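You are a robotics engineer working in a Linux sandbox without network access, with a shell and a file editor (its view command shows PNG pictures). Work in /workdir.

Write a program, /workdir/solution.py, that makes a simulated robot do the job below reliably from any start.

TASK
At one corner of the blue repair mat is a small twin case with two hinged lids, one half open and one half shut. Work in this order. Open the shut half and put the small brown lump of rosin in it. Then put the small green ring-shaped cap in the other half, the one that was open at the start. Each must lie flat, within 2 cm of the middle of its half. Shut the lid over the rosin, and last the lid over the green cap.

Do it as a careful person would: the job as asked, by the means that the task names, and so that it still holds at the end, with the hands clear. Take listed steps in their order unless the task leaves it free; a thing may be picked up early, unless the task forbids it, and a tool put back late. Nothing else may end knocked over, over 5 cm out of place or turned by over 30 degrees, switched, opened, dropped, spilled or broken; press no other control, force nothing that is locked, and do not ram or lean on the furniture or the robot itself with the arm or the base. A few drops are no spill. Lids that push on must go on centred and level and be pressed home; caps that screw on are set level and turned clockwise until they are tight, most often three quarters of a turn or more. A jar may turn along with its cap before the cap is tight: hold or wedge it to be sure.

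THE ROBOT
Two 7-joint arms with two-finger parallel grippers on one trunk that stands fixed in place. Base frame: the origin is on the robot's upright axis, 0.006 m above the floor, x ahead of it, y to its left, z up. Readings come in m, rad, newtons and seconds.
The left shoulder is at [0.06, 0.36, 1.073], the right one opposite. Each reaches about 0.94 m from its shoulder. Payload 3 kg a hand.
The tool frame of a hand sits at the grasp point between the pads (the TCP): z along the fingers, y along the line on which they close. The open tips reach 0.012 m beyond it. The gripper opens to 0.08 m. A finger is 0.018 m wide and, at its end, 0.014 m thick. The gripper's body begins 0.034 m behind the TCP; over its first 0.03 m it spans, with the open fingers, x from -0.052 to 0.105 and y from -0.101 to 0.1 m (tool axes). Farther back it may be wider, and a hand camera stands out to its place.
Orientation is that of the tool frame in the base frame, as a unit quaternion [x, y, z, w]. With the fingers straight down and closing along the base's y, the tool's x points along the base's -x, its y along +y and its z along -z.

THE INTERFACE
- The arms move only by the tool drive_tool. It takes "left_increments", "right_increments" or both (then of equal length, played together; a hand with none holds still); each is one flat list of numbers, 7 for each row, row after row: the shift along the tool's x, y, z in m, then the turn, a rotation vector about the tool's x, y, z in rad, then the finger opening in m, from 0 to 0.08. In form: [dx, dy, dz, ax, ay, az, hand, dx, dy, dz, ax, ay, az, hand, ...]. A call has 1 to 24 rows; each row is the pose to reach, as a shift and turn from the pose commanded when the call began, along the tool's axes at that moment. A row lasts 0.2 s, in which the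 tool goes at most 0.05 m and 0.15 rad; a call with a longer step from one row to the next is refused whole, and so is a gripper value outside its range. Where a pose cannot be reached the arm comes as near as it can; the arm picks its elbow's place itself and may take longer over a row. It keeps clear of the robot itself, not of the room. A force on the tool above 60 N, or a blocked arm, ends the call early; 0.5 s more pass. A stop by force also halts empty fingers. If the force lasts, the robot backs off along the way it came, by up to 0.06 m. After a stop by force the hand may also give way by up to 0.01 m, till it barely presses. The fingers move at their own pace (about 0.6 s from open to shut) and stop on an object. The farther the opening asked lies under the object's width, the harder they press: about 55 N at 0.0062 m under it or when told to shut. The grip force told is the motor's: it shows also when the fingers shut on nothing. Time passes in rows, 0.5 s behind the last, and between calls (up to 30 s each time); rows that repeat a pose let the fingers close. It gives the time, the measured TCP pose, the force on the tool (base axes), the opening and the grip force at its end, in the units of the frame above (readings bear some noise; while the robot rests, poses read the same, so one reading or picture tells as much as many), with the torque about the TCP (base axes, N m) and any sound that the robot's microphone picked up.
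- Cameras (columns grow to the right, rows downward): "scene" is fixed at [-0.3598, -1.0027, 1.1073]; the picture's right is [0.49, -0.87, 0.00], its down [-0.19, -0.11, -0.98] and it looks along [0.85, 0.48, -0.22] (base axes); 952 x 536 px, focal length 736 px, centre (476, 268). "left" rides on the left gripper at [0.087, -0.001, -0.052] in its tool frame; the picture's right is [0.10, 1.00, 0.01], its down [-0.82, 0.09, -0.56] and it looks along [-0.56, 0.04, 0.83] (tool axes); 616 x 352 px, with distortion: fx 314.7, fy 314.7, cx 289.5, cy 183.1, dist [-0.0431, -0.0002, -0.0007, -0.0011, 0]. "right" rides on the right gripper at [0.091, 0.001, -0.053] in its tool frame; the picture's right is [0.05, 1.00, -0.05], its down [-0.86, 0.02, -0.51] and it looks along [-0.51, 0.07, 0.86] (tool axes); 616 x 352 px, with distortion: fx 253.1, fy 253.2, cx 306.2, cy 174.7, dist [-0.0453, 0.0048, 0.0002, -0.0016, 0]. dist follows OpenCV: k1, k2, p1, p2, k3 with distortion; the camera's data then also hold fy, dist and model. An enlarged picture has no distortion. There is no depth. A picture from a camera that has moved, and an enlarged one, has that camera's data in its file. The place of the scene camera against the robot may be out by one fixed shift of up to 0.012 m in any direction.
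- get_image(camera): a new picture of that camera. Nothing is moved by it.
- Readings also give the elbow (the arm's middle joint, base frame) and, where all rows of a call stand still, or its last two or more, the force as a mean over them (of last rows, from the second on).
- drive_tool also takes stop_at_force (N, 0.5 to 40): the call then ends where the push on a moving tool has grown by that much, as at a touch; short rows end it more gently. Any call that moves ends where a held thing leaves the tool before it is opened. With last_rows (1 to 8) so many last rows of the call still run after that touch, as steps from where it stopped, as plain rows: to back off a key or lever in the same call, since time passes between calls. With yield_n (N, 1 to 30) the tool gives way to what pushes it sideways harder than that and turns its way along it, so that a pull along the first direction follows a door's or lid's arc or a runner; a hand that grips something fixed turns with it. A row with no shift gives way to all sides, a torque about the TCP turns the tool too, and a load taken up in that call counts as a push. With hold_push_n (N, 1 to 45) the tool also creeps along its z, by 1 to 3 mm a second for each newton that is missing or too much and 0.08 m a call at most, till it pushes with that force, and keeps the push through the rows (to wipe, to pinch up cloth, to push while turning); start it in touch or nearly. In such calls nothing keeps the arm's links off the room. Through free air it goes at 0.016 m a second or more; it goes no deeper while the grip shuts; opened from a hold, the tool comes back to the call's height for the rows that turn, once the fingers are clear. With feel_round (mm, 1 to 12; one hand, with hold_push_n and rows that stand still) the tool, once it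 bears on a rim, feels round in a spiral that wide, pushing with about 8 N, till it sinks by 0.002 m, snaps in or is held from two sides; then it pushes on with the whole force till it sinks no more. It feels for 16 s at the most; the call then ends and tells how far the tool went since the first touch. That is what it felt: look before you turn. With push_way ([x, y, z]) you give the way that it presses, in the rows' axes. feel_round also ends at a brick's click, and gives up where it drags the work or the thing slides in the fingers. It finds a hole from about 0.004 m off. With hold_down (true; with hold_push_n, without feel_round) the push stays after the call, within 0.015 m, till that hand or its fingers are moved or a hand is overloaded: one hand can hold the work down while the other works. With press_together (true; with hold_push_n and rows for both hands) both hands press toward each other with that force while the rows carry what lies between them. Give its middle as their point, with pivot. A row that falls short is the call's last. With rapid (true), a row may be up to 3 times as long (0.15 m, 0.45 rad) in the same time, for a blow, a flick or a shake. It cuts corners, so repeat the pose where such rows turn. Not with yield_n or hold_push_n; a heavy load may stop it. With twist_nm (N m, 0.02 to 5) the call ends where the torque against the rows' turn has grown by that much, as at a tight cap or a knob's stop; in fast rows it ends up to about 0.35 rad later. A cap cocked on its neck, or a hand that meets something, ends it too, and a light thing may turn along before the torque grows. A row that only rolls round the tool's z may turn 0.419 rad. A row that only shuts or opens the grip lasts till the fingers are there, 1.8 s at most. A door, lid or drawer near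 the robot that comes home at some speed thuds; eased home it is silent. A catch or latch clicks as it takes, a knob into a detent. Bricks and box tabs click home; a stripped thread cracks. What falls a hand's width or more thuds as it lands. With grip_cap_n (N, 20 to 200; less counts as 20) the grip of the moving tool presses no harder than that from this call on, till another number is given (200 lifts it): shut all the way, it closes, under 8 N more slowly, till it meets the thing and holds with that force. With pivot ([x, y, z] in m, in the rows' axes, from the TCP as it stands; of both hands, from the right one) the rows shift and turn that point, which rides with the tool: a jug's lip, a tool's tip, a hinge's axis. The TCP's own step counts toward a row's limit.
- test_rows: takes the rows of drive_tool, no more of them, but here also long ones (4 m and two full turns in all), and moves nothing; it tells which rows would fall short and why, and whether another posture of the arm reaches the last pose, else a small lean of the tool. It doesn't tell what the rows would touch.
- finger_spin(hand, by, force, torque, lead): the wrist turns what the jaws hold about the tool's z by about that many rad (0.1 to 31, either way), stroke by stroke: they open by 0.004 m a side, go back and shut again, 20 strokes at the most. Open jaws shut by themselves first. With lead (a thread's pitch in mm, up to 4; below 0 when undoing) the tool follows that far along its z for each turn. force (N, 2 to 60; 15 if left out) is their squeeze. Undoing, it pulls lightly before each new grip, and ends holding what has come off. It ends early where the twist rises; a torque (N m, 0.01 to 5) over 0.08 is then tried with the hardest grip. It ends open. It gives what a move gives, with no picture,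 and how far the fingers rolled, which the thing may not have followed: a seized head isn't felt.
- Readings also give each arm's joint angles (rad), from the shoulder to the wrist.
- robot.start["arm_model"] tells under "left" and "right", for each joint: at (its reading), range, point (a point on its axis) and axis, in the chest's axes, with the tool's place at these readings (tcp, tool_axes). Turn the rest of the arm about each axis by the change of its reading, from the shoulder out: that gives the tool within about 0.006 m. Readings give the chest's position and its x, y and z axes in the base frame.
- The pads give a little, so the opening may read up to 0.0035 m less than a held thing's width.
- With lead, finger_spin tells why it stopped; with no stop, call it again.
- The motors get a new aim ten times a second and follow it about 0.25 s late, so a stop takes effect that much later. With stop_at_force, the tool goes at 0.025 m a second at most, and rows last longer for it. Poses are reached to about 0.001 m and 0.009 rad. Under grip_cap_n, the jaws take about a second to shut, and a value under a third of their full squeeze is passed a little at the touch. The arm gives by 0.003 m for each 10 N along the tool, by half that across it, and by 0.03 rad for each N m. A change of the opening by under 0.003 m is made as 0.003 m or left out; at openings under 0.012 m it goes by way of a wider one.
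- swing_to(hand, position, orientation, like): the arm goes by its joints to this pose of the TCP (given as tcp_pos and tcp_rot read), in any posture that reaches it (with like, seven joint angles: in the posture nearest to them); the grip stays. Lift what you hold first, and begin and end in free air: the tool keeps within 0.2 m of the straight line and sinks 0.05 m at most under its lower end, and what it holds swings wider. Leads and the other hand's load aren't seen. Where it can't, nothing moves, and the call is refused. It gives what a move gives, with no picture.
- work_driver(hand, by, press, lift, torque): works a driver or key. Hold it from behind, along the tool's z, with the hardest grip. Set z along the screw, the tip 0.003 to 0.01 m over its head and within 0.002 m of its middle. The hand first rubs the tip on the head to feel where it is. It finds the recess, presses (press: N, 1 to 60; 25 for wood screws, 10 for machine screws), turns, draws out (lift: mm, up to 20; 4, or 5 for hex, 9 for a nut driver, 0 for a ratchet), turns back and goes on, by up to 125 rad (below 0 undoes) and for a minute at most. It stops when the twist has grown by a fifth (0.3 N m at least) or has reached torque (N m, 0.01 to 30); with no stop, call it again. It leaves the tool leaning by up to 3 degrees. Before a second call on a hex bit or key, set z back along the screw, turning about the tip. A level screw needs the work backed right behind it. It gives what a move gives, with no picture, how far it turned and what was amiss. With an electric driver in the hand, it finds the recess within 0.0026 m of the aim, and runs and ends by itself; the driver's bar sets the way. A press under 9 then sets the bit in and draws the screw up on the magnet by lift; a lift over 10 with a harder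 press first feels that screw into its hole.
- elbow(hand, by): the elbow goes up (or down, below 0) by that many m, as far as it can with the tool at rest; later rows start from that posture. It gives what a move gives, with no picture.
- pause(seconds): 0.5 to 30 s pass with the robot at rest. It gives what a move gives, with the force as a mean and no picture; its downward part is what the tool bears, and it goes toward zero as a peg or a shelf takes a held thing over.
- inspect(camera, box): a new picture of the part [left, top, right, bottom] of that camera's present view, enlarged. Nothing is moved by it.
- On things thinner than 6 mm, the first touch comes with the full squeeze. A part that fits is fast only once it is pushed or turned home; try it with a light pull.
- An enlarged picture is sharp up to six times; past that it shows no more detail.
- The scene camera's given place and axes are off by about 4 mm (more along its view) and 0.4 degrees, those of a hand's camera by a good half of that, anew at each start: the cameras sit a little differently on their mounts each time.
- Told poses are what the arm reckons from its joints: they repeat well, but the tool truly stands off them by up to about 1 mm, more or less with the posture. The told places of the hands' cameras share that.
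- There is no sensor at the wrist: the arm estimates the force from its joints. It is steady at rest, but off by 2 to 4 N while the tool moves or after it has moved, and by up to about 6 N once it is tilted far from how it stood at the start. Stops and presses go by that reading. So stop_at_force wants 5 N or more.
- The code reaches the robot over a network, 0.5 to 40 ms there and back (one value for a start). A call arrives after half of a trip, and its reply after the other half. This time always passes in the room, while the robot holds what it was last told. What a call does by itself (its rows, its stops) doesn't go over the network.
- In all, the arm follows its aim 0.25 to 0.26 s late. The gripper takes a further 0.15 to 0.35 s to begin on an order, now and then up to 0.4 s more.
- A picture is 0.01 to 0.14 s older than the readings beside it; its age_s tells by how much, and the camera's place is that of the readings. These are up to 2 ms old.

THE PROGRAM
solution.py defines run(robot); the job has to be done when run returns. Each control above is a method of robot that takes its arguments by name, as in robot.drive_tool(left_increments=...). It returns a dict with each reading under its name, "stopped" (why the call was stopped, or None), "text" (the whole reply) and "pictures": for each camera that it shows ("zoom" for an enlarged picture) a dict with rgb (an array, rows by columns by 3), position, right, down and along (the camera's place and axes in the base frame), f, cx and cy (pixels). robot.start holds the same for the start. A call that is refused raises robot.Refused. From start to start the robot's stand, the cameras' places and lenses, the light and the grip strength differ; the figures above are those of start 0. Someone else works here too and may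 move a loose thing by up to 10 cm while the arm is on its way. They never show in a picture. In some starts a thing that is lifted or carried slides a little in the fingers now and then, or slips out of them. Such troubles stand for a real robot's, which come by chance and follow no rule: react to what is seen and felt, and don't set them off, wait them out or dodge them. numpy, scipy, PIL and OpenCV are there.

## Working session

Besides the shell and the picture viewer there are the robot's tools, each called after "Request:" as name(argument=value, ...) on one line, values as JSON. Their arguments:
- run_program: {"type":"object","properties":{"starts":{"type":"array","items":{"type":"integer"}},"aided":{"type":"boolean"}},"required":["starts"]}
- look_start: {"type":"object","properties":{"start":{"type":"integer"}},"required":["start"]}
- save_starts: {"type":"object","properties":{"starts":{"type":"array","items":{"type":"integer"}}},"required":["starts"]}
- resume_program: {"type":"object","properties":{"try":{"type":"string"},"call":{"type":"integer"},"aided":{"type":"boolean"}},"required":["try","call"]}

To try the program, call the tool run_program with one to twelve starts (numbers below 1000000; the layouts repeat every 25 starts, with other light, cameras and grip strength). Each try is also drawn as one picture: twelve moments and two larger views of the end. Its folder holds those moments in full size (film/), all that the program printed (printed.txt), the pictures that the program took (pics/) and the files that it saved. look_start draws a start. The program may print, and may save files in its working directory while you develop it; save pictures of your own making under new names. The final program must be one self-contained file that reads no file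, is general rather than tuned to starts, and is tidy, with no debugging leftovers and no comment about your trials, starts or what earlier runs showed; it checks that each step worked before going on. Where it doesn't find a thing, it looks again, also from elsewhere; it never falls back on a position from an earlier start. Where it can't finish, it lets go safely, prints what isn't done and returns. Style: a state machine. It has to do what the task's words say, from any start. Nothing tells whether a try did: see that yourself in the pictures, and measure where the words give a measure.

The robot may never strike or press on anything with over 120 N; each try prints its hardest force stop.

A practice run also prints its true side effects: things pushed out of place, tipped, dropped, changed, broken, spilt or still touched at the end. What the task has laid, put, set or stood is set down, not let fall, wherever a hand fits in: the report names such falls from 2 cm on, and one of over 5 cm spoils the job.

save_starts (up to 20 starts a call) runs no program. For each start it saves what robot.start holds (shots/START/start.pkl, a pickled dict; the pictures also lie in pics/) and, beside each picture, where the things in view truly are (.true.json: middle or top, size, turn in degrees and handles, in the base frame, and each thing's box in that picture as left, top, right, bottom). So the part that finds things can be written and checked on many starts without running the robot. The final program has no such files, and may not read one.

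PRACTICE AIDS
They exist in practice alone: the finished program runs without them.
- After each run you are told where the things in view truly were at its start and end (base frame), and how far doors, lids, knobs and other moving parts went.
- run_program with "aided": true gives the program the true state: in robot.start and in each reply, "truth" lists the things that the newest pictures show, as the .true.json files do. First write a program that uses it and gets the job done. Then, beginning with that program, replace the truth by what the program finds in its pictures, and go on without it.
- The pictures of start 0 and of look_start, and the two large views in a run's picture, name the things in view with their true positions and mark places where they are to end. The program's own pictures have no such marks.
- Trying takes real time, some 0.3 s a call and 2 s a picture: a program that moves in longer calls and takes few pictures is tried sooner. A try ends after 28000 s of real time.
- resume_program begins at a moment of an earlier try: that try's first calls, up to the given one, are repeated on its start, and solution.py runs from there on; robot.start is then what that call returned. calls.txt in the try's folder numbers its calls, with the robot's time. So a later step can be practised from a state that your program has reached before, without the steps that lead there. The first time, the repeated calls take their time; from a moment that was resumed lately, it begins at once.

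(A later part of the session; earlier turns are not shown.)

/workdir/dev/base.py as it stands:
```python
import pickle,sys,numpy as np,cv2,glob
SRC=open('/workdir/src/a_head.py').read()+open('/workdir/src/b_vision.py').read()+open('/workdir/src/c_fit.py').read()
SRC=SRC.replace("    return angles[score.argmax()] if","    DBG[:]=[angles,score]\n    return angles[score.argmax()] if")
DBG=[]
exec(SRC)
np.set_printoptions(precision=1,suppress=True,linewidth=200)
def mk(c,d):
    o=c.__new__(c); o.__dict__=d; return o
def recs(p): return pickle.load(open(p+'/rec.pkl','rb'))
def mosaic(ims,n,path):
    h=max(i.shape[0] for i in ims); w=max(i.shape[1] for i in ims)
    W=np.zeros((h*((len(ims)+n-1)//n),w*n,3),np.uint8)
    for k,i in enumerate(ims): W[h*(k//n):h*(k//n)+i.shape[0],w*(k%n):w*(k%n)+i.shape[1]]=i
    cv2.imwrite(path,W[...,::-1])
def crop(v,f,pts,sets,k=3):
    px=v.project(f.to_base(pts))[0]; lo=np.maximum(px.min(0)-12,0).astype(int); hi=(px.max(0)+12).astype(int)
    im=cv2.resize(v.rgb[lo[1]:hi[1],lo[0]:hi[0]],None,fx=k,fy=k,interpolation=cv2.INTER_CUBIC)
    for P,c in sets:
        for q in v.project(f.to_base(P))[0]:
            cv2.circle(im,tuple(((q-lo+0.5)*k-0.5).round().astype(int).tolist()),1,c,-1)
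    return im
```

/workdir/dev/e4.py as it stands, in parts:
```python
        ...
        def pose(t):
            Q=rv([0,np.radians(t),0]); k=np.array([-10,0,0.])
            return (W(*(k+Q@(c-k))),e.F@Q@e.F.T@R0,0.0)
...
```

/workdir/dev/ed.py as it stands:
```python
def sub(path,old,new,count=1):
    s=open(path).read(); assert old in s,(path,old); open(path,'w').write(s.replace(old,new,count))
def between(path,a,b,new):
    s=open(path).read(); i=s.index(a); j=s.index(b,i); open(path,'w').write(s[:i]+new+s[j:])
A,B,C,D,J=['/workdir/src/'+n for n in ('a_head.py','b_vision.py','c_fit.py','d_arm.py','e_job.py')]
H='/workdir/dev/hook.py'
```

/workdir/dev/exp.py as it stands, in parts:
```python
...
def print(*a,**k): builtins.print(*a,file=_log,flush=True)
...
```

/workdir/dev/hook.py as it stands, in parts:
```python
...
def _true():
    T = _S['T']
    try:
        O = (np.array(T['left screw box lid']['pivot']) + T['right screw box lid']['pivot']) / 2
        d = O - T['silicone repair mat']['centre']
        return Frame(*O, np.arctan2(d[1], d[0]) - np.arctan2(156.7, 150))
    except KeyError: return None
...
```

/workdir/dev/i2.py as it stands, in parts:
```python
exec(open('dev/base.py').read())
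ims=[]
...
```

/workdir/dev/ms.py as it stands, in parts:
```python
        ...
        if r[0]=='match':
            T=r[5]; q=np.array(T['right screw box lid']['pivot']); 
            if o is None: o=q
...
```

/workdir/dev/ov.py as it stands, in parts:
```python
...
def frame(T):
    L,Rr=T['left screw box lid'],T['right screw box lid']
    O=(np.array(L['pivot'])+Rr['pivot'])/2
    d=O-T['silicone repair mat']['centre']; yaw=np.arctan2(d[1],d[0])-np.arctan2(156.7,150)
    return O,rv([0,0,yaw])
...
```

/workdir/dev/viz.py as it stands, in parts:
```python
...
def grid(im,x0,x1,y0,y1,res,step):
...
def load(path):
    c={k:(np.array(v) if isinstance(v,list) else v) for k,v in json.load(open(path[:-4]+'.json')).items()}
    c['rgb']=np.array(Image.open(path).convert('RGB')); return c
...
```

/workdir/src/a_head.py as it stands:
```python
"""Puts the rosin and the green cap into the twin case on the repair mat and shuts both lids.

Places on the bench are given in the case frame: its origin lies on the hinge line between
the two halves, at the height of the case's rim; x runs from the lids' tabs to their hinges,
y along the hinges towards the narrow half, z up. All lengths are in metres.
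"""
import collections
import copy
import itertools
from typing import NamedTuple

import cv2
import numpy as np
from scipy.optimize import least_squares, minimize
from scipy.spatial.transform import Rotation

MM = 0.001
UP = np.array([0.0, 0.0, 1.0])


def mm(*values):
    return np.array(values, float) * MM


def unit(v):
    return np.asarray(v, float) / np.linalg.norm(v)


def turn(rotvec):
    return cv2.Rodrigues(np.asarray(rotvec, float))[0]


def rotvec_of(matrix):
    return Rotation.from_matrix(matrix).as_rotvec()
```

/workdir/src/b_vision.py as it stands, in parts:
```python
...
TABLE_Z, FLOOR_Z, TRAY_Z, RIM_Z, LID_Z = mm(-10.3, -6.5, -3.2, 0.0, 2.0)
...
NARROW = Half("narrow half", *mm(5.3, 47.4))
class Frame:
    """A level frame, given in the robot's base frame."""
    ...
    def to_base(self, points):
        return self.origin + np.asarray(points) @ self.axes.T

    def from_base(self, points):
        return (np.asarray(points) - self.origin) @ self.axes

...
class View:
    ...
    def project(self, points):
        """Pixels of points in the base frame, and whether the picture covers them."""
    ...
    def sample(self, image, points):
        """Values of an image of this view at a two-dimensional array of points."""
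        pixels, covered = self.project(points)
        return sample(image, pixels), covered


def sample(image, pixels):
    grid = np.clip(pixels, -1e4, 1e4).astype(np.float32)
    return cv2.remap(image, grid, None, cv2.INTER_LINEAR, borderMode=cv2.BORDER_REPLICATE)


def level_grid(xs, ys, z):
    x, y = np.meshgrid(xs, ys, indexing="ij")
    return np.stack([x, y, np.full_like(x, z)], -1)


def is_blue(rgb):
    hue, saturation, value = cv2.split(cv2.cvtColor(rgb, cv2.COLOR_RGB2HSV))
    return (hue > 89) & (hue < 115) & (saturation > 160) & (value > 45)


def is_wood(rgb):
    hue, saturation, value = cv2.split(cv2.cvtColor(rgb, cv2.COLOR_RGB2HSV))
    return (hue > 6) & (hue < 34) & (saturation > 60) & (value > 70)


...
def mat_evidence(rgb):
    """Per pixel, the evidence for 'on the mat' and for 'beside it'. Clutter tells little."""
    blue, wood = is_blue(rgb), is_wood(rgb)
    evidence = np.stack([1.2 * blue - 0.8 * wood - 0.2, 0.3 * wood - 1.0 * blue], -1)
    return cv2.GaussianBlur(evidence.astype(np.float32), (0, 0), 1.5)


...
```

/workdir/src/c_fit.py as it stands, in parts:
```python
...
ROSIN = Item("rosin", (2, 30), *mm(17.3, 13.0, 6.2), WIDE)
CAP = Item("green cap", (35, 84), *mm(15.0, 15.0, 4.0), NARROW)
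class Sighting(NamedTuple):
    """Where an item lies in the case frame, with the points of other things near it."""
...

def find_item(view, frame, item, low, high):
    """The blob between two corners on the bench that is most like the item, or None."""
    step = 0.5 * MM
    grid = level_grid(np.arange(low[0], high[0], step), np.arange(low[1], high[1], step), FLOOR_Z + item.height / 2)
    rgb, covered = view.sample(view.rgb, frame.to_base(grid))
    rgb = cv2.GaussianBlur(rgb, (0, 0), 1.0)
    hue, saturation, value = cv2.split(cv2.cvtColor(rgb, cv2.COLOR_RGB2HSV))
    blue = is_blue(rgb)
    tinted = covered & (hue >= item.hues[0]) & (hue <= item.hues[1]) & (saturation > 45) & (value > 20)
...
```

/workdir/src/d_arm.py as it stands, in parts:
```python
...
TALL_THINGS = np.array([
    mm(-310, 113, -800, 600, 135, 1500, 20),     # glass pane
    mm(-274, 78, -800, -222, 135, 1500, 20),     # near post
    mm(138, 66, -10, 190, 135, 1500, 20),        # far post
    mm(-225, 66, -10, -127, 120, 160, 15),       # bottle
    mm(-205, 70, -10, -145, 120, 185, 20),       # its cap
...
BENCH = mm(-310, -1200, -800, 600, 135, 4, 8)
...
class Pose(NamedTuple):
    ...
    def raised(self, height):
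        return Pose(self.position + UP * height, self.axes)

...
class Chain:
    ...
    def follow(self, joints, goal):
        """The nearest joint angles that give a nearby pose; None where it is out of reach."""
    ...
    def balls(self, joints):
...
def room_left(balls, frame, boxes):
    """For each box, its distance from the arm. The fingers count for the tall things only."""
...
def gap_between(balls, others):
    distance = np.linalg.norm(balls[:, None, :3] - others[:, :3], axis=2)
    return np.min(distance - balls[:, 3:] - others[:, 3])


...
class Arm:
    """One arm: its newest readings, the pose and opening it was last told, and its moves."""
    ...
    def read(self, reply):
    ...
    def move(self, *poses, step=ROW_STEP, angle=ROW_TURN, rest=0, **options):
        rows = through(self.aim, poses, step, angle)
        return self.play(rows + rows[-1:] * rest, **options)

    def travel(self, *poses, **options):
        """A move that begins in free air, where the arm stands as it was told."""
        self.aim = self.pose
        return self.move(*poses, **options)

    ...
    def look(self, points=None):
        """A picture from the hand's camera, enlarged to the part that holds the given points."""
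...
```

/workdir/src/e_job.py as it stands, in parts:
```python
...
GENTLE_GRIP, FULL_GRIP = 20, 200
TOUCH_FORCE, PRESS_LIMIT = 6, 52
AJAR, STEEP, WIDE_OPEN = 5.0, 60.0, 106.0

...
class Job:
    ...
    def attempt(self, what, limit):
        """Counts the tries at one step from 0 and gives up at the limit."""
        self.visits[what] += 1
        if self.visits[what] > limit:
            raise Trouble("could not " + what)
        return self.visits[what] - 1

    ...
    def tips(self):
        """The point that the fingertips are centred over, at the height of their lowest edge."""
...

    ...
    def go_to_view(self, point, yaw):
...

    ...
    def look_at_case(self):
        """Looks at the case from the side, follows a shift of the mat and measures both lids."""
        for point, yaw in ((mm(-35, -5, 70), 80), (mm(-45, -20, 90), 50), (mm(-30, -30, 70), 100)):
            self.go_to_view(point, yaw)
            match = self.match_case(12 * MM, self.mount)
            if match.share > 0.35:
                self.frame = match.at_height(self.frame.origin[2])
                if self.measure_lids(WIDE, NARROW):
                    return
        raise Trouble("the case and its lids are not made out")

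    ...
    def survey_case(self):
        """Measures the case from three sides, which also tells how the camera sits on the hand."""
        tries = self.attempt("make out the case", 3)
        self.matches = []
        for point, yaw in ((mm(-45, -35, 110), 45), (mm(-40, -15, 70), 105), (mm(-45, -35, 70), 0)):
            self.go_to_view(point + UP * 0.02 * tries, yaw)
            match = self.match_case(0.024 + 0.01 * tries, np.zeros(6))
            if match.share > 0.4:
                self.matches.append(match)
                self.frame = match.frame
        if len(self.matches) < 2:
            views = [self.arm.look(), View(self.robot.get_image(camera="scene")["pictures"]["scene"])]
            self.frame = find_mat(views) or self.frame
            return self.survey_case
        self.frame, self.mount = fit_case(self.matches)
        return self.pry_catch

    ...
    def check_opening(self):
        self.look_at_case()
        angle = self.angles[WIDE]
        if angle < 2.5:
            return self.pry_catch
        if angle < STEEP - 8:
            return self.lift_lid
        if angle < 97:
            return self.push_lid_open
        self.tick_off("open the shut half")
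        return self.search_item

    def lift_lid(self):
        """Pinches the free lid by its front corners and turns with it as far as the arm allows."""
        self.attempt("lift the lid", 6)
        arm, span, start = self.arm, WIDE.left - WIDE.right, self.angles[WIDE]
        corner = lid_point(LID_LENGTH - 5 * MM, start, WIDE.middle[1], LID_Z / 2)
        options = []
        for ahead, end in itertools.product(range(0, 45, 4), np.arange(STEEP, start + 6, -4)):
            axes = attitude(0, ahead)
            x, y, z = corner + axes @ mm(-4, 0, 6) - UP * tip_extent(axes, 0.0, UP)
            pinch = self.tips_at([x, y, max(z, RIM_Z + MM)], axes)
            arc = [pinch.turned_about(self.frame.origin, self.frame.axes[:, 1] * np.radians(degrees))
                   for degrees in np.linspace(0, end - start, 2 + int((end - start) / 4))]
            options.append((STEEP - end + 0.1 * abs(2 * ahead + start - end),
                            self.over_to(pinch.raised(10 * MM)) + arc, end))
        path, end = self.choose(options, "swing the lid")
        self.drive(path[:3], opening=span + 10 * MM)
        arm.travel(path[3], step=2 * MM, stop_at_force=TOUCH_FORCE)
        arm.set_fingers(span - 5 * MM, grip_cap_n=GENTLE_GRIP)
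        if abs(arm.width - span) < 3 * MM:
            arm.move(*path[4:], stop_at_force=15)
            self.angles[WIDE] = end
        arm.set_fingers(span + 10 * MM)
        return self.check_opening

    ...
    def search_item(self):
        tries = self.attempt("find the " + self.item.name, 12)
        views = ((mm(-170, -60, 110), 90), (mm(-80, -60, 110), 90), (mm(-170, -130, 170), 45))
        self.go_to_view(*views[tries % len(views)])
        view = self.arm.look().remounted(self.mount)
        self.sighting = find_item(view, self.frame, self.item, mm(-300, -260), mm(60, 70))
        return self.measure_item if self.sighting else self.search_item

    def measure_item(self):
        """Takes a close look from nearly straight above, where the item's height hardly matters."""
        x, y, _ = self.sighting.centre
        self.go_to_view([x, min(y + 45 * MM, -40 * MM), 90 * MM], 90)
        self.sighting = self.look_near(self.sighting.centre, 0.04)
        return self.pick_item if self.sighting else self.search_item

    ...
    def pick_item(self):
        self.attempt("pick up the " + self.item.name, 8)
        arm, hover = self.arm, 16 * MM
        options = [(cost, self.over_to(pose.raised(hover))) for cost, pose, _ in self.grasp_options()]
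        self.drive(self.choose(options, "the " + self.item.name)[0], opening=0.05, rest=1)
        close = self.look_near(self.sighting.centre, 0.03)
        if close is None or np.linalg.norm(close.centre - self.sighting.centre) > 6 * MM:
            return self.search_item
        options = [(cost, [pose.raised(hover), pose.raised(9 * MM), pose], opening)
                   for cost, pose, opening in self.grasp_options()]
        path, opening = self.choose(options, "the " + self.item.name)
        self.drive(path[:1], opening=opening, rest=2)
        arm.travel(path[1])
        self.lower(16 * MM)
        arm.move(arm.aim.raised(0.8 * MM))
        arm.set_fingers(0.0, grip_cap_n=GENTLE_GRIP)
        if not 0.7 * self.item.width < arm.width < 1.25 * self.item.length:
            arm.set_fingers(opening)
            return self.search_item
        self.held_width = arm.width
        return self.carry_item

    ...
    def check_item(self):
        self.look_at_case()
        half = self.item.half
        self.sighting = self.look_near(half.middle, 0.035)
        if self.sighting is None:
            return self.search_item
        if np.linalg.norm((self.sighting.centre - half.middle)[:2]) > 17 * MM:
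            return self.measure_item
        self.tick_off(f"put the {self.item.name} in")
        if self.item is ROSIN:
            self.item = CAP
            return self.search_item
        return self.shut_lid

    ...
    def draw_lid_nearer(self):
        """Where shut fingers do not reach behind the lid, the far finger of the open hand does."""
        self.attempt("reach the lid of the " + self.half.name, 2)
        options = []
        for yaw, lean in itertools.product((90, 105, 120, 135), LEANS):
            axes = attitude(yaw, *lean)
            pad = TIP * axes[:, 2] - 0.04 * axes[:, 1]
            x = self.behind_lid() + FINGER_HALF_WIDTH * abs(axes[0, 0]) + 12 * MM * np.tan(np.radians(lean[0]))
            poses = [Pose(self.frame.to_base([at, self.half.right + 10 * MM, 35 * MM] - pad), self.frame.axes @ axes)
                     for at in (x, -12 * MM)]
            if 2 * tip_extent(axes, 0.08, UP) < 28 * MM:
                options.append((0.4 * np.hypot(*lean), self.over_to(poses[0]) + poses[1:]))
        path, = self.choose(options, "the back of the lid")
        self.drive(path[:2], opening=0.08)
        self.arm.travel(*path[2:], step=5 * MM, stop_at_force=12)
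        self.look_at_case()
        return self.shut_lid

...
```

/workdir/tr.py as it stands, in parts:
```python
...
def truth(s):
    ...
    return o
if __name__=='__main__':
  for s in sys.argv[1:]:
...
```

View /workdir/m1.png

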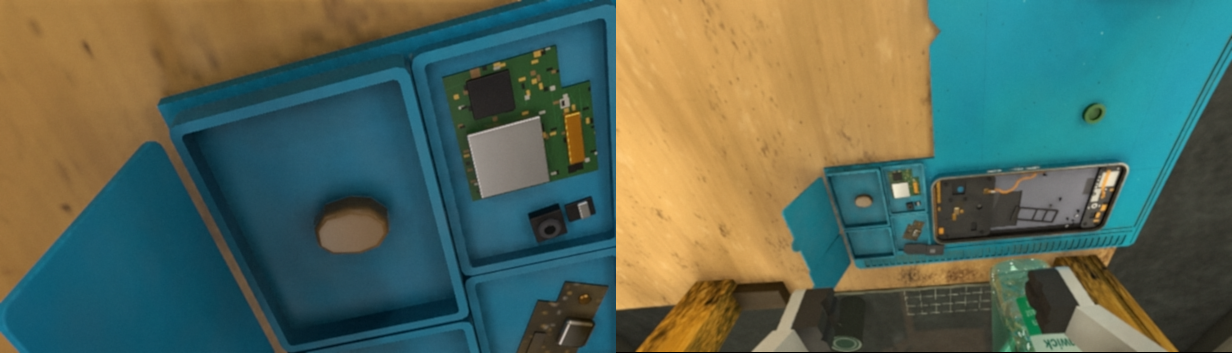

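```bash
cd /workdir && cat > dev/i3.py <<'E'
exec(open('dev/base.py').read().replace("exec(SRC)","""SRC=SRC.replace("        clutter = grid[covered","        DBG.append((centre*1000,round(length*1000,1),round(width*1000,1),round(blue[ring].mean(),2),np.median(hue[ring]),np.median(saturation[ring])))\\n        clutter = grid[covered")
exec(SRC)"""))
for p in sys.argv[1:]:
  n=0
  for r in recs(p):
    if r[0]!='item' or not r[6]: continue
    n+=1
    if n>8: break
    v=mk(View,r[1]); f=mk(Frame,r[2]); t=r[6]; c=f.from_base(t['centre']); it=ROSIN if r[3]=='rosin' else CAP
    DBG.clear(); s=find_item(v,f,it,r[4],r[5]); ray=c-f.from_base(v.position)
    d=[d for d in DBG if np.linalg.norm(d[0]-c*1000)<8]
    print(p[-3:],r[3],'slant %.0f'%np.degrees(np.arccos(-unit(ray)[2])),t['size'][:2],s and ((s.centre-c)[:2]*1000,round((s.heading-t['yaw']+np.degrees(f.yaw)+90)%180-90),round(float(s.misfit),2)),[np.array(x[1:]) for x in d],len(DBG))
E
python3 dev/i3.py runs/012_start{0,1,6} | sed 's/array//g' | tr -s ' '
```

```text
rt0 rosin slant 24 [0.016, 0.012] (([-0. , 0.3]), 20, 0.64) [([ 12.6, 9.4, 1. , 98. , 218. ])] 6
rt0 rosin slant 19 [0.016, 0.012] (([0.2, 0.1]), 3, 0.43) [([ 13.1, 11.2, 1. , 98. , 235. ])] 2
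rt0 rosin slant 49 [0.016, 0.012] (([0.3, 0.9]), -16, 0.56) [([ 11.7, 11. , 1. , 98. , 240. ])] 1
rt0 rosin slant 27 [0.016, 0.012] (([0.5, 0.3]), -5, 0.6) [([ 14.8, 8.3, 1. , 100. , 187. ])] 2
rt0 green cap slant 25 [0.015, 0.015] (([-0.7, 0.4]), -30, 0.1) [([ 14.7, 13.8, 1. , 97. , 210. ])] 2
rt0 green cap slant 18 [0.015, 0.015] (([0.5, 0.5]), -59, 0.07) [([ 14.9, 14.1, 1. , 97. , 229. ])] 1
rt0 green cap slant 49 [0.015, 0.015] (([0.5, 1.2]), -65, 0.04) [([ 15.2, 14.6, 1. , 98. , 233. ])] 1
rt0 green cap slant 41 [0.015, 0.015] (([0.2, 1.1]), -76, 0.12) [([ 14.6, 13.7, 1. , 100. , 185. ])] 1
rt1 rosin slant 24 [0.018, 0.014] (([-0.1, 0.6]), 17, 0.31) [([ 14.6, 11.4, 1. , 101. , 236. ])] 5
rt1 rosin slant 18 [0.018, 0.014] (([-0.1, 0.7]), 3, 0.12) [([ 15.8, 12.6, 1. , 100. , 246. ])] 2
rt1 rosin slant 50 [0.018, 0.014] (([-0.3, 1.4]), -2, 0.15) [([ 15.2, 12.8, 1. , 100. , 250. ])] 1
rt1 rosin slant 26 [0.018, 0.014] (([0.5, 0.9]), -2, 0.22) [([ 16.9, 10.7, 1. , 102. , 195. ])] 2
rt1 green cap slant 24 [0.015, 0.015] (([-0.1, 0.5]), -75, 0.25) [([ 14. , 12.5, 1. , 100. , 234. ])] 2
rt1 green cap slant 15 [0.015, 0.015] (([0.1, 0.7]), 76, 0.09) [([ 14.7, 13.9, 1. , 99. , 242. ])] 1
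rt1 green cap slant 49 [0.015, 0.015] (([-0.1, 0.9]), 71, 0.1) [([ 14.8, 13.8, 1. , 99. , 247. ])] 1
rt1 green cap slant 41 [0.015, 0.015] (([-0. , 0.8]), 65, 0.13) [([ 14.6, 13.5, 1. , 102. , 200. ])] 1
rt6 rosin slant 24 [0.016, 0.012] (([-0.3, 1.8]), 21, 0.55) [([ 13.1, 9.9, 1. , 93. , 186. ])] 3
rt6 rosin slant 20 [0.016, 0.012] (([-0. , 1.4]), 4, 0.41) [([ 13.4, 11.1, 1. , 96. , 214. ])] 2
rt6 rosin slant 50 [0.016, 0.012] (([-0.2, 2.7]), 2, 0.48) [([ 12.5, 11.1, 1. , 97. , 212.5])] 1
rt6 rosin slant 36 [0.016, 0.012] None [([ 15.1, 7.1, 0.3, 98. , 154. ])] 2
rt6 rosin slant 38 [0.016, 0.012] None [([ 13.9, 4.7, 0. , 94. , 132. ])] 4
rt6 rosin slant 48 [0.016, 0.012] None [([ 11.8, 0.4, 0. , 93. , 130. ])] 3
rt6 rosin slant 47 [0.016, 0.012] None [([ 13.2, 3.3, 0. , 93. , 142. ])] 3
rt6 rosin slant 38 [0.016, 0.012] None [([ 14.1, 3.9, 0. , 94. , 132. ])] 3
```

```bash
cd /workdir && python3 - <<'E'
exec(open('dev/ed.py').read())
sub(B,'''def is_blue(rgb):''','''def is_blue(rgb, least_saturation=90):''')
sub(B,'(hue > 89) & (hue < 115) & (saturation > 160) & (value > 45)','(hue > 86) & (hue < 115) & (saturation > least_saturation) & (value > 45)')
sub(B,'blue, wood = is_blue(rgb), is_wood(rgb)','blue, wood = is_blue(rgb, 150), is_wood(rgb)')
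s=open(C).read(); i=s.index('def find_item')
open(C,'w').write(s[:i]+'''def blobs_of(mask):
    """The patches of a mask, each with its convex hull."""
    mask = cv2.morphologyEx(mask.astype(np.uint8), cv2.MORPH_OPEN, np.ones((3, 3), np.uint8))
    contours, tree = cv2.findContours(mask, cv2.RETR_CCOMP, cv2.CHAIN_APPROX_SIMPLE)
    return [(contour, cv2.convexHull(contour)) for i, contour in enumerate(contours) if tree[0, i, 3] < 0]


def find_item(view, frame, item, low, high):
    """The patch between two corners on the bench that is most like the item, or None.

    A place counts where the item's colour shows both near its foot and near its top, which
    gives its true outline from any slant. On wood, the rosin stands out by being darker.
    """
    step = 0.5 * MM
    grid = level_grid(np.arange(low[0], high[0], step), np.arange(low[1], high[1], step), FLOOR_Z + item.height / 2)
    smooth = cv2.GaussianBlur(view.rgb, (0, 0), 0.7)
    tinted = True
    for rise in (-0.3, 0.3, 0.0):
        rgb, covered = view.sample(smooth, frame.to_base(grid + UP * rise * item.height))
        hue, saturation, value = cv2.split(cv2.cvtColor(rgb, cv2.COLOR_RGB2HSV))
        tinted &= covered & (hue >= item.hues[0]) & (hue <= item.hues[1]) & (saturation > 35) & (value > 15)
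    blue, wood = is_blue(rgb), is_wood(rgb)
    near_wood = cv2.blur(np.float32(wood * value), (81, 81)) / (cv2.blur(np.float32(wood), (81, 81)) + 1e-3)
    disc = cv2.getStructuringElement(cv2.MORPH_ELLIPSE, (7, 7))
    sightings = []
    for mask in (tinted, *(tinted & (value < share * near_wood) for share in (0.92, 0.84, 0.76))):
        for contour, hull in blobs_of(mask):
            area = cv2.contourArea(contour) * step ** 2
            if not 0.25 < area / (item.length * item.width) < 1.8:
                continue
            blob = cv2.fillConvexPoly(np.zeros_like(value), hull, 1)
            points = grid[blob > 0]
            centre = points.mean(0)
            variances, directions = np.linalg.eigh(np.cov(points[:, :2].T))
            width, length = 4 * np.sqrt(variances)
            near = cv2.dilate(blob, disc, iterations=2) > 0
            ring = (cv2.dilate(blob, disc, iterations=4) > 0) & ~near
            misfit = (abs(np.log(length / item.length)) + abs(np.log(width / item.width))
                      + 3 * (1 - area / (cv2.contourArea(hull) * step ** 2)) + 0.25 * (1 - blue[ring].mean()))
            clutter = grid[covered & ~blue & ~wood & ~near][::4]
            clutter = clutter[np.linalg.norm(clutter - centre, axis=1) < 0.045]
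            heading = np.degrees(np.arctan2(directions[1, 1], directions[0, 1]))
            sightings.append(Sighting(centre, heading, misfit, clutter))
    best = min(sightings, key=lambda sighting: sighting.misfit, default=None)
    return best if best and best.misfit < 0.8 else None
''')
E
python3 dev/i3.py runs/012_start{0,1,6} | sed 's/array//g' | tr -s ' ' | cut -c1-125 | grep -v green
cat > dev/fake.py <<'E'
import sys,pickle,numpy as np,io,contextlib,time
sys.path.insert(0,'/workdir')
from tr import truth
exec(''.join(open('/workdir/src/'+n).read() for n in ('a_head.py','b_vision.py','c_fit.py','d_arm.py','e_job.py')))
np.set_printoptions(precision=1,suppress=True,linewidth=200)
def true_frame(T):
    O=(np.array(T['left screw box lid']['pivot'])+T['right screw box lid']['pivot'])/2
    d=O-T['silicone repair mat']['centre']
    return Frame(*O,np.arctan2(d[1],d[0])-np.arctan2(156.7,150))
class Rob:
    class Refused(Exception): pass
def play(self,poses,opening=None,**k):
    j=self.job
    if opening is not None:
        self.opening=opening; st=j.st
        block={'pry_catch':.061,'lift_lid':.061}.get(st,0)
        if st in('pick_item','carry_item'): block=j.item.width-0.001
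        self.width=min(max(opening,block),0.08)
    for p in poses:
        q=self.chain.follow(self.joints,p)
        if q is None:
            low=self.chain.low.copy(); self.chain.low[3]=0.62; q=self.chain.follow(self.joints,p); self.chain.low[:]=low
            if q is None: j.notes.append('UNREACH '+j.st); return None
        self.joints=q; self.pose=self.aim=p
        r=room_left(self.chain.balls(q),j.frame,np.vstack([TALL_THINGS,BENCH]))[:len(TALL_THINGS)]
        if r.min()<j.room[0]: j.room=(r.min(),int(r.argmin()),j.st)
        if j.arm is self:
            o=[a for a in j.arms if a is not self][0]; j.gap=min(j.gap,gap_between(self.chain.balls(q),o.chain.balls(o.joints)))
    if j.verbose: print('   ',j.st,j.tips()*1000 if j.arm else '',j.att() if j.arm else '',np.round(self.joints,2).tolist())
Arm.play=play
class Fake(Job):
    verbose=False
    def att(s):
        A=s.frame.axes.T@s.arm.pose.axes; return np.round(np.degrees([np.arctan2(-A[1,0],-A[0,0]),np.arcsin(A[0,2]),np.arcsin(A[1,2])])).astype(int).tolist()
    def go(s,frame,places):
        s.frame=frame; s.places=places; s.notes=[]; s.room=(1,0,''); s.gap=1; s.angles[NARROW]=110.
        for a in s.arms: a.job=s
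        state=s.choose_arm; s.cpu=0
        try:
            while state:
                s.st=state.__name__; t=time.process_time(); state=state(); s.cpu=max(s.cpu,time.process_time()-t)
        except Trouble as t: s.notes.append('FAIL %s: %s'%(s.st,t))
    def survey_case(s):
        for p,y in SURVEY: s.go_to_view(p,y)
        return s.pry_catch
    def lower(s,d,**k):
        g={'pry_catch':-.005,'shut_lid':.002}.get(s.st,FLOOR_Z)
        if s.st=='carry_item':
            s.places[s.item]=np.append(s.tips()[:2],-.004)
            if s.item is CAP: g=0
        s.arm.move(s.arm.aim.raised(g-s.tips()[2])); s.notes.append(s.st[:4]+str(s.att()).replace(' ','')+(str(np.round(s.tips()[:2]*1000).astype(int)) if s.st in('carry_item','shut_lid') else '')); return 'touch'
    def look_at_case(s): s.go_to_view(*CASE_VIEWS[0])
    def measure_lids(s,*h): return True
    def look_near(s,c,r): return Sighting(s.places[s.item],s.places['h'],0.1,np.zeros((0,3)))
    def press_home(s): return True
    def search_item(s):
        s.attempt('find '+s.item.name,2); s.go_to_view(*SEARCH_VIEWS[0]); s.sighting=s.look_near(0,0); return s.measure_item
def one(a):
    s,seed=a; rng=np.random.default_rng(seed*100+s); k=float(seed>0)
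    r=Rob(); r.start=pickle.load(open(f'/workdir/shots/{s}/start.pkl','rb'))
    f=true_frame(truth(s)); d=k*rng.uniform(-1,1,4)*[.02,.02,.008,.08]; f=Frame(*(f.origin+d[:3]),f.yaw+d[3])
    global fit_case
    fit_case=lambda m,h=None:(f,np.zeros(6))
    j=Fake(r); pl={ROSIN:mm(-144,-75,-3),CAP:mm(-214,-83,-4),'h':90}
    if seed>1:
        for it in (ROSIN,CAP):
            pl[it]=pl[it]+[*rng.uniform(-.07,.07,2),0]; pl[it][1]=min(pl[it][1],-.055)
        pl['h']=rng.uniform(0,180)
    j.go(f,pl)
    return '%d/%d %s (%.0f %.0f %.0f°) room %.0f/%d/%s gap %.0f lifts %d cpu %.0f '%(s,seed,j.arm and j.arm.side[0],*f.origin[:2]*1000,np.degrees(f.yaw),j.room[0]*1000,j.room[1],j.room[2][:5],j.gap*1000,j.visits['lift the lid'],j.cpu),j.notes
if __name__=='__main__':
    from multiprocessing import Pool
    S=eval(sys.argv[1]); seeds=eval(sys.argv[2]); mode=sys.argv[3] if len(sys.argv)>3 else ''
    Fake.verbose=mode=='v'
    n=0
    for h,notes in Pool().imap(one,[(s,k) for s in S for k in seeds]):
        bad=[x for x in notes if x[:4] in('FAIL','UNRE')]; n+=1
        if mode!='q': print(h,*notes)
        elif bad: print(h,*sorted(set(bad)))
    print(n,'done')
E
python3 - <<'E'
exec(open('/workdir/dev/ed.py').read())
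sub(J,'AJAR, STEEP','''
# Where the fingertips stand, and the hand's yaw in degrees, for each kind of look.
SURVEY = ((mm(-45, -35, 110), 45), (mm(-40, -15, 70), 105), (mm(-45, -35, 70), 0))
CASE_VIEWS = ((mm(-35, -5, 70), 80), (mm(-45, -20, 90), 50), (mm(-30, -30, 70), 100))
SEARCH_VIEWS = ((mm(-170, -60, 110), 90), (mm(-80, -60, 110), 90), (mm(-170, -130, 170), 45))
@@AJAR, STEEP''')
s=open(J).read(); i=s.index('@@'); j=s.index('\n',i)+1; line=s[i+2:j]; s=s[:i]+s[j:]
s=s.replace('TOUCH_FORCE, PRESS_LIMIT = 6, 52\n','TOUCH_FORCE, PRESS_LIMIT = 6, 52\n'+line); open(J,'w').write(s)
sub(J,'in ((mm(-35, -5, 70), 80), (mm(-45, -20, 90), 50), (mm(-30, -30, 70), 100)):','in CASE_VIEWS:')
sub(J,'in ((mm(-45, -35, 110), 45), (mm(-40, -15, 70), 105), (mm(-45, -35, 70), 0)):','in SURVEY:')
sub(J,'''        views = ((mm(-170, -60, 110), 90), (mm(-80, -60, 110), 90), (mm(-170, -130, 170), 45))
        self.go_to_view(*views[tries % len(views)])''','''        self.go_to_view(*SEARCH_VIEWS[tries % len(SEARCH_VIEWS)])''')
sub(J,'''        self.arm.travel(*path[2:], step=5 * MM, stop_at_force=12)
        self.look_at_case()''','''        self.arm.travel(*path[2:], step=5 * MM, stop_at_force=12)
        self.angles[self.half] = STEEP
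        self.look_at_case()''')
E
nproc; export OMP_NUM_THREADS=1 OPENBLAS_NUM_THREADS=1; time python3 dev/fake.py "range(15)" "[0]"
```

```text
2
0/0 r (500 -778 -83°) room 13/3/lift_ gap 151 lifts 1 cpu 1  pry_[0,0,3] pick[90,0,0] carr[0,0,0][-26 -27] pick[90,0,0] carr[120,0,8][-26  26] shut[90,0,0][-31 -27] shut[90,4,4][-31  16]
1/0 r (660 124 6°) room -22/0/choos gap 85 lifts 2 cpu 1  pry_[0,0,4] pick[90,0,0] carr[0,0,0][-26 -27] pick[90,0,0] carr[105,4,8][-26  26] shut[90,0,0][-31 -27] shut[90,0,8][-31  26]
2/0 r (833 -326 -43°) room 8/3/lift_ gap 92 lifts 2 cpu 1  pry_[0,0,3] pick[90,0,0] carr[0,0,0][-26 -27] pick[90,0,0] carr[90,4,4][-26  26] shut[90,0,0][-31 -27] shut[90,4,4][-31  26]
3/0 r (480 -824 -86°) room 13/3/lift_ gap 178 lifts 1 cpu 1  pry_[0,0,4] pick[90,0,0] carr[0,0,4][-26 -27] pick[90,0,0] carr[120,0,8][-30  20] shut[90,0,0][-31 -27] shut[90,0,8][-31  16]
4/0 l (801 333 -3°) room 3/1/pry_c gap 172 lifts 1 cpu 0  pry_[0,0,4] FAIL lift_lid: no clear way to swing the lid
5/0 r (855 -232 -42°) room 8/3/lift_ gap 90 lifts 2 cpu 1  pry_[0,0,3] pick[90,0,0] carr[0,0,0][-26 -27] pick[90,0,0] carr[90,4,4][-26  26] shut[90,0,4][-31 -27] shut[91,12,12][-31  26]
6/0 r (908 -168 -38°) room 7/3/lift_ gap 91 lifts 5 cpu 2  pry_[0,8,3] pick[90,0,0] carr[0,12,4][-26 -27] pick[90,0,0] carr[93,12,24][-26  26] shut[92,12,20][-31 -27] FAIL draw_lid_nearer: could not reach the lid of the narrow half
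7/0 r (891 -274 -43°) room 6/3/lift_ gap 78 lifts 2 cpu 1  pry_[0,0,4] pick[90,0,0] carr[0,4,0][-26 -27] pick[90,0,0] carr[106,0,16][-26  26] shut[90,4,12][-31 -27] shut[92,16,16][-31  26]
8/0 l (870 423 -1°) room 7/3/shut_ gap 109 lifts 2 cpu 1  pry_[0,0,3] pick[90,0,0] carr[0,0,0][-26 -27] pick[90,0,0] carr[90,4,8][-26  26] shut[90,16,0][-32 -27] shut[92,16,16][-31  26]
9/0 r (826 -399 -50°) room 8/3/lift_ gap 75 lifts 1 cpu 0  pry_[0,0,3] pick[90,0,0] carr[0,0,0][-26 -27] pick[90,0,0] carr[90,4,4][-26  26] shut[90,0,0][-31 -27] shut[90,4,4][-31  26]
10/0 r (730 147 -4°) room -24/0/choos gap 110 lifts 2 cpu 1  pry_[0,0,4] pick[90,0,0] carr[0,4,0][-26 -27] pick[90,0,0] carr[91,4,16][-26  26] shut[91,12,12][-31 -27] FAIL draw_lid_nearer: could not reach the lid of the narrow half
11/0 r (861 -310 -44°) room 6/3/lift_ gap 99 lifts 2 cpu 1  pry_[0,0,4] pick[90,0,0] carr[0,0,0][-26 -27] pick[90,0,0] carr[90,4,4][-26  26] shut[90,0,4][-31 -27] shut[91,8,12][-31  26]
12/0 r (894 -296 -42°) room 6/3/lift_ gap 89 lifts 2 cpu 1  pry_[0,0,4] pick[90,0,0] carr[0,4,0][-26 -27] pick[90,0,0] carr[91,4,16][-26  26] shut[91,8,12][-31 -27] shut[92,16,16][-31  26]
13/0 r (710 129 2°) room -32/0/choos gap 79 lifts 2 cpu 1  pry_[0,0,3] pick[90,0,0] carr[0,0,0][-26 -27] pick[90,0,0] carr[105,4,8][-26  26] shut[90,4,8][-31 -27] shut[92,12,16][-31  26]
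14/0 r (802 -292 -43°) room 8/3/lift_ gap 147 lifts 1 cpu 0  pry_[0,0,3] pick[90,0,0] carr[0,0,0][-26 -27] pick[90,0,0] carr[90,4,4][-26  26] shut[90,0,0][-31 -27] shut[90,0,0][-31  16]
15 doneTraceback (most recent call last):
  File "/workdir/dev/i3.py", line 1, in <module>
    exec(open('dev/base.py').read().replace("exec(SRC)","""SRC=SRC.replace("        clutter = grid[covered","        DBG.append((centre*1000,round(length*1000,1),round(width*1000,1),round(blue[ring].mean(),2),np.median(hue[ring]),np.median(saturation[ring])))\\n        clutter = grid[covered")
    ~~~~^^^^^^^^^^^^^^^^^^^^^^^^^^^^^^^^^^^^^^^^^^^^^^^^^^^^^^^^^^^^^^^^^^^^^^^^^^^^^^^^^^^^^^^^^^^^^^^^^^^^^^^^^^^^^^^^^^^^^^^^^^^^^^^^^^^^^^^^^^^^^^^^^^^^^^^^^^^^^^^^^^^^^^^^^^^^^^^^^^^^^^^^^^^^^^^^^^^^^^^^^^^^^^^^^^^^^^^^^^^^^^^^^^^^^^^^^^^^^^^^^^^^^^^^^^^^^^^^^^^^^^^^^^^^^^^^^^^^^^^^^^^^^^
    exec(SRC)"""))
    ^^^^^^^^^^^^^^
  File "<string>", line 6, in <module>
  File "<string>", line 424
    clutter = clutter[np.linalg.norm(clutter - centre, axis=1) < 0.045]
IndentationError: unexpected indent

real	0m25.246s
user	0m47.927s
sys	0m0.796s
```

```bash
cd /workdir && export OMP_NUM_THREADS=1 OPENBLAS_NUM_THREADS=1; cat > dev/i3.py <<'E'
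exec(open('dev/base.py').read().replace("exec(SRC)","""SRC=SRC.replace("            clutter = grid[covered","            DBG.append((centre*1000,length*1000,width*1000,misfit))\\n            clutter = grid[covered")
exec(SRC)"""))
rows=[]
for p in sys.argv[2:]:
  for n,r in enumerate(recs(p)):
    if r[0]!='item' or not r[6]: continue
    v=mk(View,r[1]); f=mk(Frame,r[2]); t=r[6]; c=f.from_base(t['centre']); it=ROSIN if r[3]=='rosin' else CAP
    DBG.clear(); s=find_item(v,f,it,r[4],r[5]); ray=c-f.from_base(v.position)
    d=sorted([d for d in DBG if np.linalg.norm(d[0]-c*1000)<8],key=lambda d:d[3]); o=sorted([d for d in DBG if np.linalg.norm(d[0]-c*1000)>=8],key=lambda d:d[3])
    sl=np.degrees(np.arccos(-unit(ray)[2])); wide=r[5][0]-r[4][0]>0.2
    ok=s and np.linalg.norm(s.centre-c)<0.008
    if ok: rows.append((it is ROSIN,0 if wide else 1 if sl<30 else 2,*((s.centre-c)[:2]*1000),(s.heading-t['yaw']+np.degrees(f.yaw)+90)%180-90,d[0][1]/t['size'][0]/1000,d[0][2]/t['size'][1]/1000,s.misfit,o[0][3] if o else 3))
    if sys.argv[1]=='v' or (not ok and v.project(np.array(t['centre']))[1]):
        print(p[5:],n,r[3],'wide'*int(wide),'slant %.0f'%sl,c*1000,s and ((s.centre-c)[:2]*1000),d and '%.1f %.1f %.2f'%d[0][1:],'other',o and (o[0][0][:2],round(float(o[0][3]),2)))
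R=np.array(rows); np.set_printoptions(precision=2)
for a in (1,0):
  for k in range(3):
    x=R[(R[:,0]==a)&(R[:,1]==k)][:,2:]
    if len(x): print(['cap','rosin'][a],['wide','top','slant'][k],len(x),'mean',x.mean(0)[:6],'sd',x.std(0)[:5],'worst %.2f other %.2f'%(x[:,5].max(),x[:,6].min()))
E
python3 dev/i3.py q runs/012_start{0,1,6} | sed 's/array//g' | tr -s ' '; python3 dev/fake.py "[4]" "[0]" v | cut -c1-150 | head -8; ./lg 012_start0 push_lid | head -9 | cut -c1-120
```

```text
012_start6 29 rosin wide slant 24 [-143.2 -76.1 -2.5] [73.3 92.1] 13.8 10.7 0.49 other (([-69.9, 16. ]), 0.48)
012_start6 37 rosin wide slant 48 [-27.3 -26.2 -2.5] [-43.4 42.3] 12.1 9.0 0.89 other (([-70.7, 16.1]), 0.59)
012_start6 38 rosin wide slant 47 [-27.3 -26.2 -2.5] [-42.5 42.1] 13.9 9.9 0.61 other (([-69.8, 15.9]), 0.5)
012_start6 40 rosin wide slant 49 [-27.3 -26.2 -2.5] [-215.1 -152. ] 12.2 8.8 0.92 other (([-242.4, -178.2]), 0.6)
012_start6 41 rosin wide slant 47 [-27.3 -26.2 -2.5] [-42.2 42.3] 13.9 9.9 0.59 other (([-69.5, 16.1]), 0.5)
012_start6 43 rosin wide slant 49 [-27.3 -26.2 -2.5] [-42.9 42.5] 12.0 8.5 0.95 other (([-70.2, 16.3]), 0.61)
012_start6 44 rosin wide slant 47 [-27.3 -26.2 -2.5] [-42.4 42.9] 13.8 9.9 0.60 other (([-69.7, 16.6]), 0.5)
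012_start6 46 rosin wide slant 48 [-27.3 -26.2 -2.5] [-214.9 -151.7] 12.0 9.0 0.91 other (([-242.2, -177.9]), 0.57)
rosin wide 6 mean [-0.21 0.94 2.77 0.86 0.83 0.52] sd [0.14 0.44 3.06 0.01 0.01] worst 0.58 other 0.61
rosin top 5 mean [0.19 0.57 4.06 0.94 0.93 0.25] sd [0.24 0.45 1.57 0.02 0.02] worst 0.38 other 3.00
rosin slant 4 mean [-0.03 1.1 3.65 1.01 0.94 0.29] sd [0.25 0.64 1.2 0.05 0.01] worst 0.35 other 0.88
cap wide 2 mean [-0.38 0.38 -2.24 0.96 0.96 0.14] sd [ 0.27 0.04 57.07 0.03 0.03] worst 0.20 other 1.38
cap top 2 mean [ 0.31 0.53 11.88 1.01 0.99 0.07] sd [ 0.24 0.06 72.65 0.01 0. ] worst 0.08 other 3.00
cap slant 4 mean [ 0.11 0.71 -8.87 1.11 0.98 0.2 ] sd [ 0.2 0.15 24.84 0.03 0.02] worst 0.23 other 3.00
4/0 l (801 333 -3°) room 3/1/pry_c gap 172 lifts 1 cpu 0  pry_[0,0,4] FAIL lift_lid: no clear way to swing the lid
1 done
STATE push_lid_open t 76.6
 t83.2 n4 tips [-21.8 -37. 30.5] att [90.1 -0.4 -0.4] w0.0 g10 F [1.5 1.9 1.] M [-0.1 -0.1 0.1] q4 2.15 
 t84.9 n6 tips [-5.5 -36.9 30.6] att [89.9 -0.1 0.4] w0.0 g10 F [-1.2 2.1 -1.7] M [-0.2 -0.2 0.2] q4 2.11 
 t85.6 n1 tips [-13.3 -37.4 31.4] att [89.9 0.1 -0.] w0.0 g10 F [1.3 -0.7 0.1] M [0.2 -0.1 -0.1] q4 2.14 
STATE check_opening t 85.6
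 t87.1 n5 tips [-35.5 -4.9 69.2] att [80. 0.2 -0.] w80.0 g0 F [0.4 1.7 1.4] M [-0.3 0.1 0.] q4 2.13 
 match 0.80 (([-0.3, 0.3, -2.3]), 0.1)
 lid wide half 105.0 true 107.5
 lid narrow half 102.5 true 107.2
```

```bash
cd /workdir && export OMP_NUM_THREADS=1 OPENBLAS_NUM_THREADS=1; sed -i "s/    verbose=False/    verbose=sys.argv[-1]=='v'/" dev/fake.py; python3 dev/fake.py "[4]" "[0]" v | cut -c1-150 | head -7;  for s in 0 4 6; do ./lg 012_start$s " fit" | awk '/check_open/{exit} 1' | cut -c1-105 | awk 'NR==1||NR==5||NR==6||NR==7||/g[3-9][0-9]/'; done; python3 - <<'E'
import pickle
for s in (4,8):
    st=pickle.load(open(f'/workdir/shots/{s}/start.pkl','rb')); print(st['left_tcp_pos'],st['left_joint angles'],st['left_elbow'])
E
```

```text
4/0 l (801 333 -3°) room 3/1/pry_c gap 172 lifts 1 cpu 0  pry_[0,0,4] FAIL lift_lid: no clear way to swing the lid
1 done
 fit (([0.1, -0.2, -1.9]), 0.3) mount [0.6 0.6 0.5 -0.8 4.2 -0.1] res [0.4 0.4 0.5]
 t23.8 n12 tips [-40.1 -26.4 -4.5] att [0.1 -0. 3.5] w68.0 g0 F [1.2 0.8 2.5] M [-0. 0. 0.1] q4 2.18 row 
 fit (([0.1, -0.2, -1.4]), 0.3) mount [0.6 0.8 0. -0.8 4.2 -0.1] res [0.4 0.4 0.5]
 t25.3 n5 tips [-40. -26.4 -4.8] att [0.3 -0. 3.7] w61.2 g55 F [-0.6 1.6 3.] M [1.8 0. 1.] q4 2.18 
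 t26.1 n1 tips [-40.1 -26.8 -4.9] att [0.3 0.1 3.7] w61.2 g55 F [1.5 2.3 5.7] M [-1. 0.3 0.1] q4 2.19 
 t26.8 n1 tips [-40. -26.8 -5.] att [0.3 0.1 3.8] w61.2 g56 F [1.7 4.4 5.] M [-1.3 0.1 0.1] q4 2.19 
 t27.5 n1 tips [-39.8 -26.7 -5.5] att [0.3 0.2 4.9] w61.2 g55 F [2. 3.3 3.9] M [-0.8 -0.3 0.3] q4 2.20 
 t28.2 n1 tips [-39.8 -26.8 -6.1] att [0.2 0.2 6.7] w61.4 g55 F [2.1 1.4 6.9] M [-0.9 0.4 0.2] q4 2.20 
 t28.9 n1 tips [-39.8 -26.8 -6.1] att [0.1 0.2 7.1] w61.4 g55 F [1.6 2.9 5.9] M [-0.8 0.2 0.5] q4 2.21 
 fit (([-0.8, 0.4, 0.1]), -0.1) mount [0.8 1.5 5.1 -1.8 -1.9 0.2] res [0.5 0.4 0.5]
 t27.7 n12 tips [-39.9 -26.9 -6.1] att [-0.1 0.1 3.7] w68.0 g0 F [0.5 -0.7 1.7] M [-0.1 0.1 -0.] q4 1.54 
 fit (([-0.8, 0.4, -0.7]), -0.0) mount [0.7 1.1 5.8 -1.9 -1.5 0.] res [0.5 0.4 0.5]
 t29.2 n5 tips [-39.6 -26.6 -4.5] att [0.4 0. 3.6] w61.0 g66 F [2.2 -0.6 4.5] M [0.2 -0. 0.3] q4 1.54 
 t29.9 n1 tips [-39.5 -26.7 -4.9] att [0.4 0.1 3.8] w61.0 g66 F [3.4 -0. 5.3] M [-0. -0.1 0.4] q4 1.54 
 t30.7 n1 tips [-39.5 -26.6 -5.3] att [0.4 0.2 4.2] w61.0 g66 F [3.9 1.5 5.3] M [-0.6 0.2 0.2] q4 1.54 
 t31.4 n1 tips [-39.6 -26.6 -5.6] att [0.4 -0. 5.] w61.3 g66 F [4.3 1.7 5.] M [-0.9 0.3 0.3] q4 1.54 
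 t32.1 n1 tips [-39.2 -26.9 -5.9] att [0.4 -0.1 6.2] w61.3 g66 F [3.1 1. 6.3] M [-0.9 0.1 0.1] q4 1.53 
 t32.8 n1 tips [-39.2 -26.9 -6.1] att [0.3 -0.1 7.] w61.3 g66 F [3.2 2.4 7.5] M [-1.1 0.2 0.1] q4 1.53 
 t33.5 n1 tips [-39.4 -26.9 -6.5] att [0.1 0. 7.8] w61.6 g66 F [2.6 2.1 8.] M [-1.2 0.1 0.3] q4 1.53 
 fit (([-0.8, 0. , -1.3]), 0.5) mount [0.5 0.5 -1.4 2.5 2.7 0.4] res [0.5 0.4 0.5]
 t25.0 n12 tips [-39.9 -26.4 -5.7] att [-0.4 8. 3.6] w67.9 g0 F [0.7 0.1 0.9] M [-0. 0.1 0.1] q4 0.77 row
 fit (([-0.8, 0.1, -1.5]), 0.5) mount [0.5 0.4 -1.2 2.5 2.7 0.4] res [0.5 0.4 0.5]
 t26.6 n5 tips [-40.1 -26.7 -5.3] att [-0.5 8. 3.7] w61.1 g64 F [-2.5 -4.7 3.4] M [0.8 -0.1 0.1] q4 0.78 
 t27.4 n1 tips [-40.1 -26.9 -5.3] att [-0.5 8. 3.7] w61.1 g64 F [3.4 3.4 0.9] M [-0.3 0.2 0.1] q4 0.78 
 t28.1 n1 tips [-40.6 -27.3 -5.3] att [-0.5 7.8 4.1] w61.1 g64 F [1.4 1.7 3.6] M [-0.8 0.4 0.1] q4 0.81 
 t29.0 n1 tips [-40.5 -27.4 -5.7] att [-0.6 7.8 5.1] w61.1 g64 F [1. 0.9 3.6] M [-0.6 0.1 0.1] q4 0.85 
 t29.7 n1 tips [-40.6 -27.3 -5.8] att [-0.8 7.9 6.] w61.2 g64 F [0.2 1.8 3.6] M [-0.8 0.3 0.1] q4 0.89 
 t30.6 n1 tips [-40.5 -27.3 -6.1] att [-1. 7.9 7.] w61.3 g64 F [-1.2 0.4 5.9] M [-0.8 0.2 0.1] q4 0.92 
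 t31.3 n1 tips [-40.3 -27.4 -6.4] att [-1.2 7.9 7.7] w61.5 g64 F [1.3 3.8 5.4] M [-1. 0.4 0.] q4 0.94 
[0.3548, 0.4043, 1.1228] [-0.105, -0.846, -0.033, 2.665, -0.026, 1.323, -0.12] [-0.1219, 0.344, 1.3438]
[0.3628, 0.4752, 1.1747] [-0.279, -0.754, -0.061, 2.48, -0.044, 1.415, -0.318] [-0.092, 0.3222, 1.3599]
```

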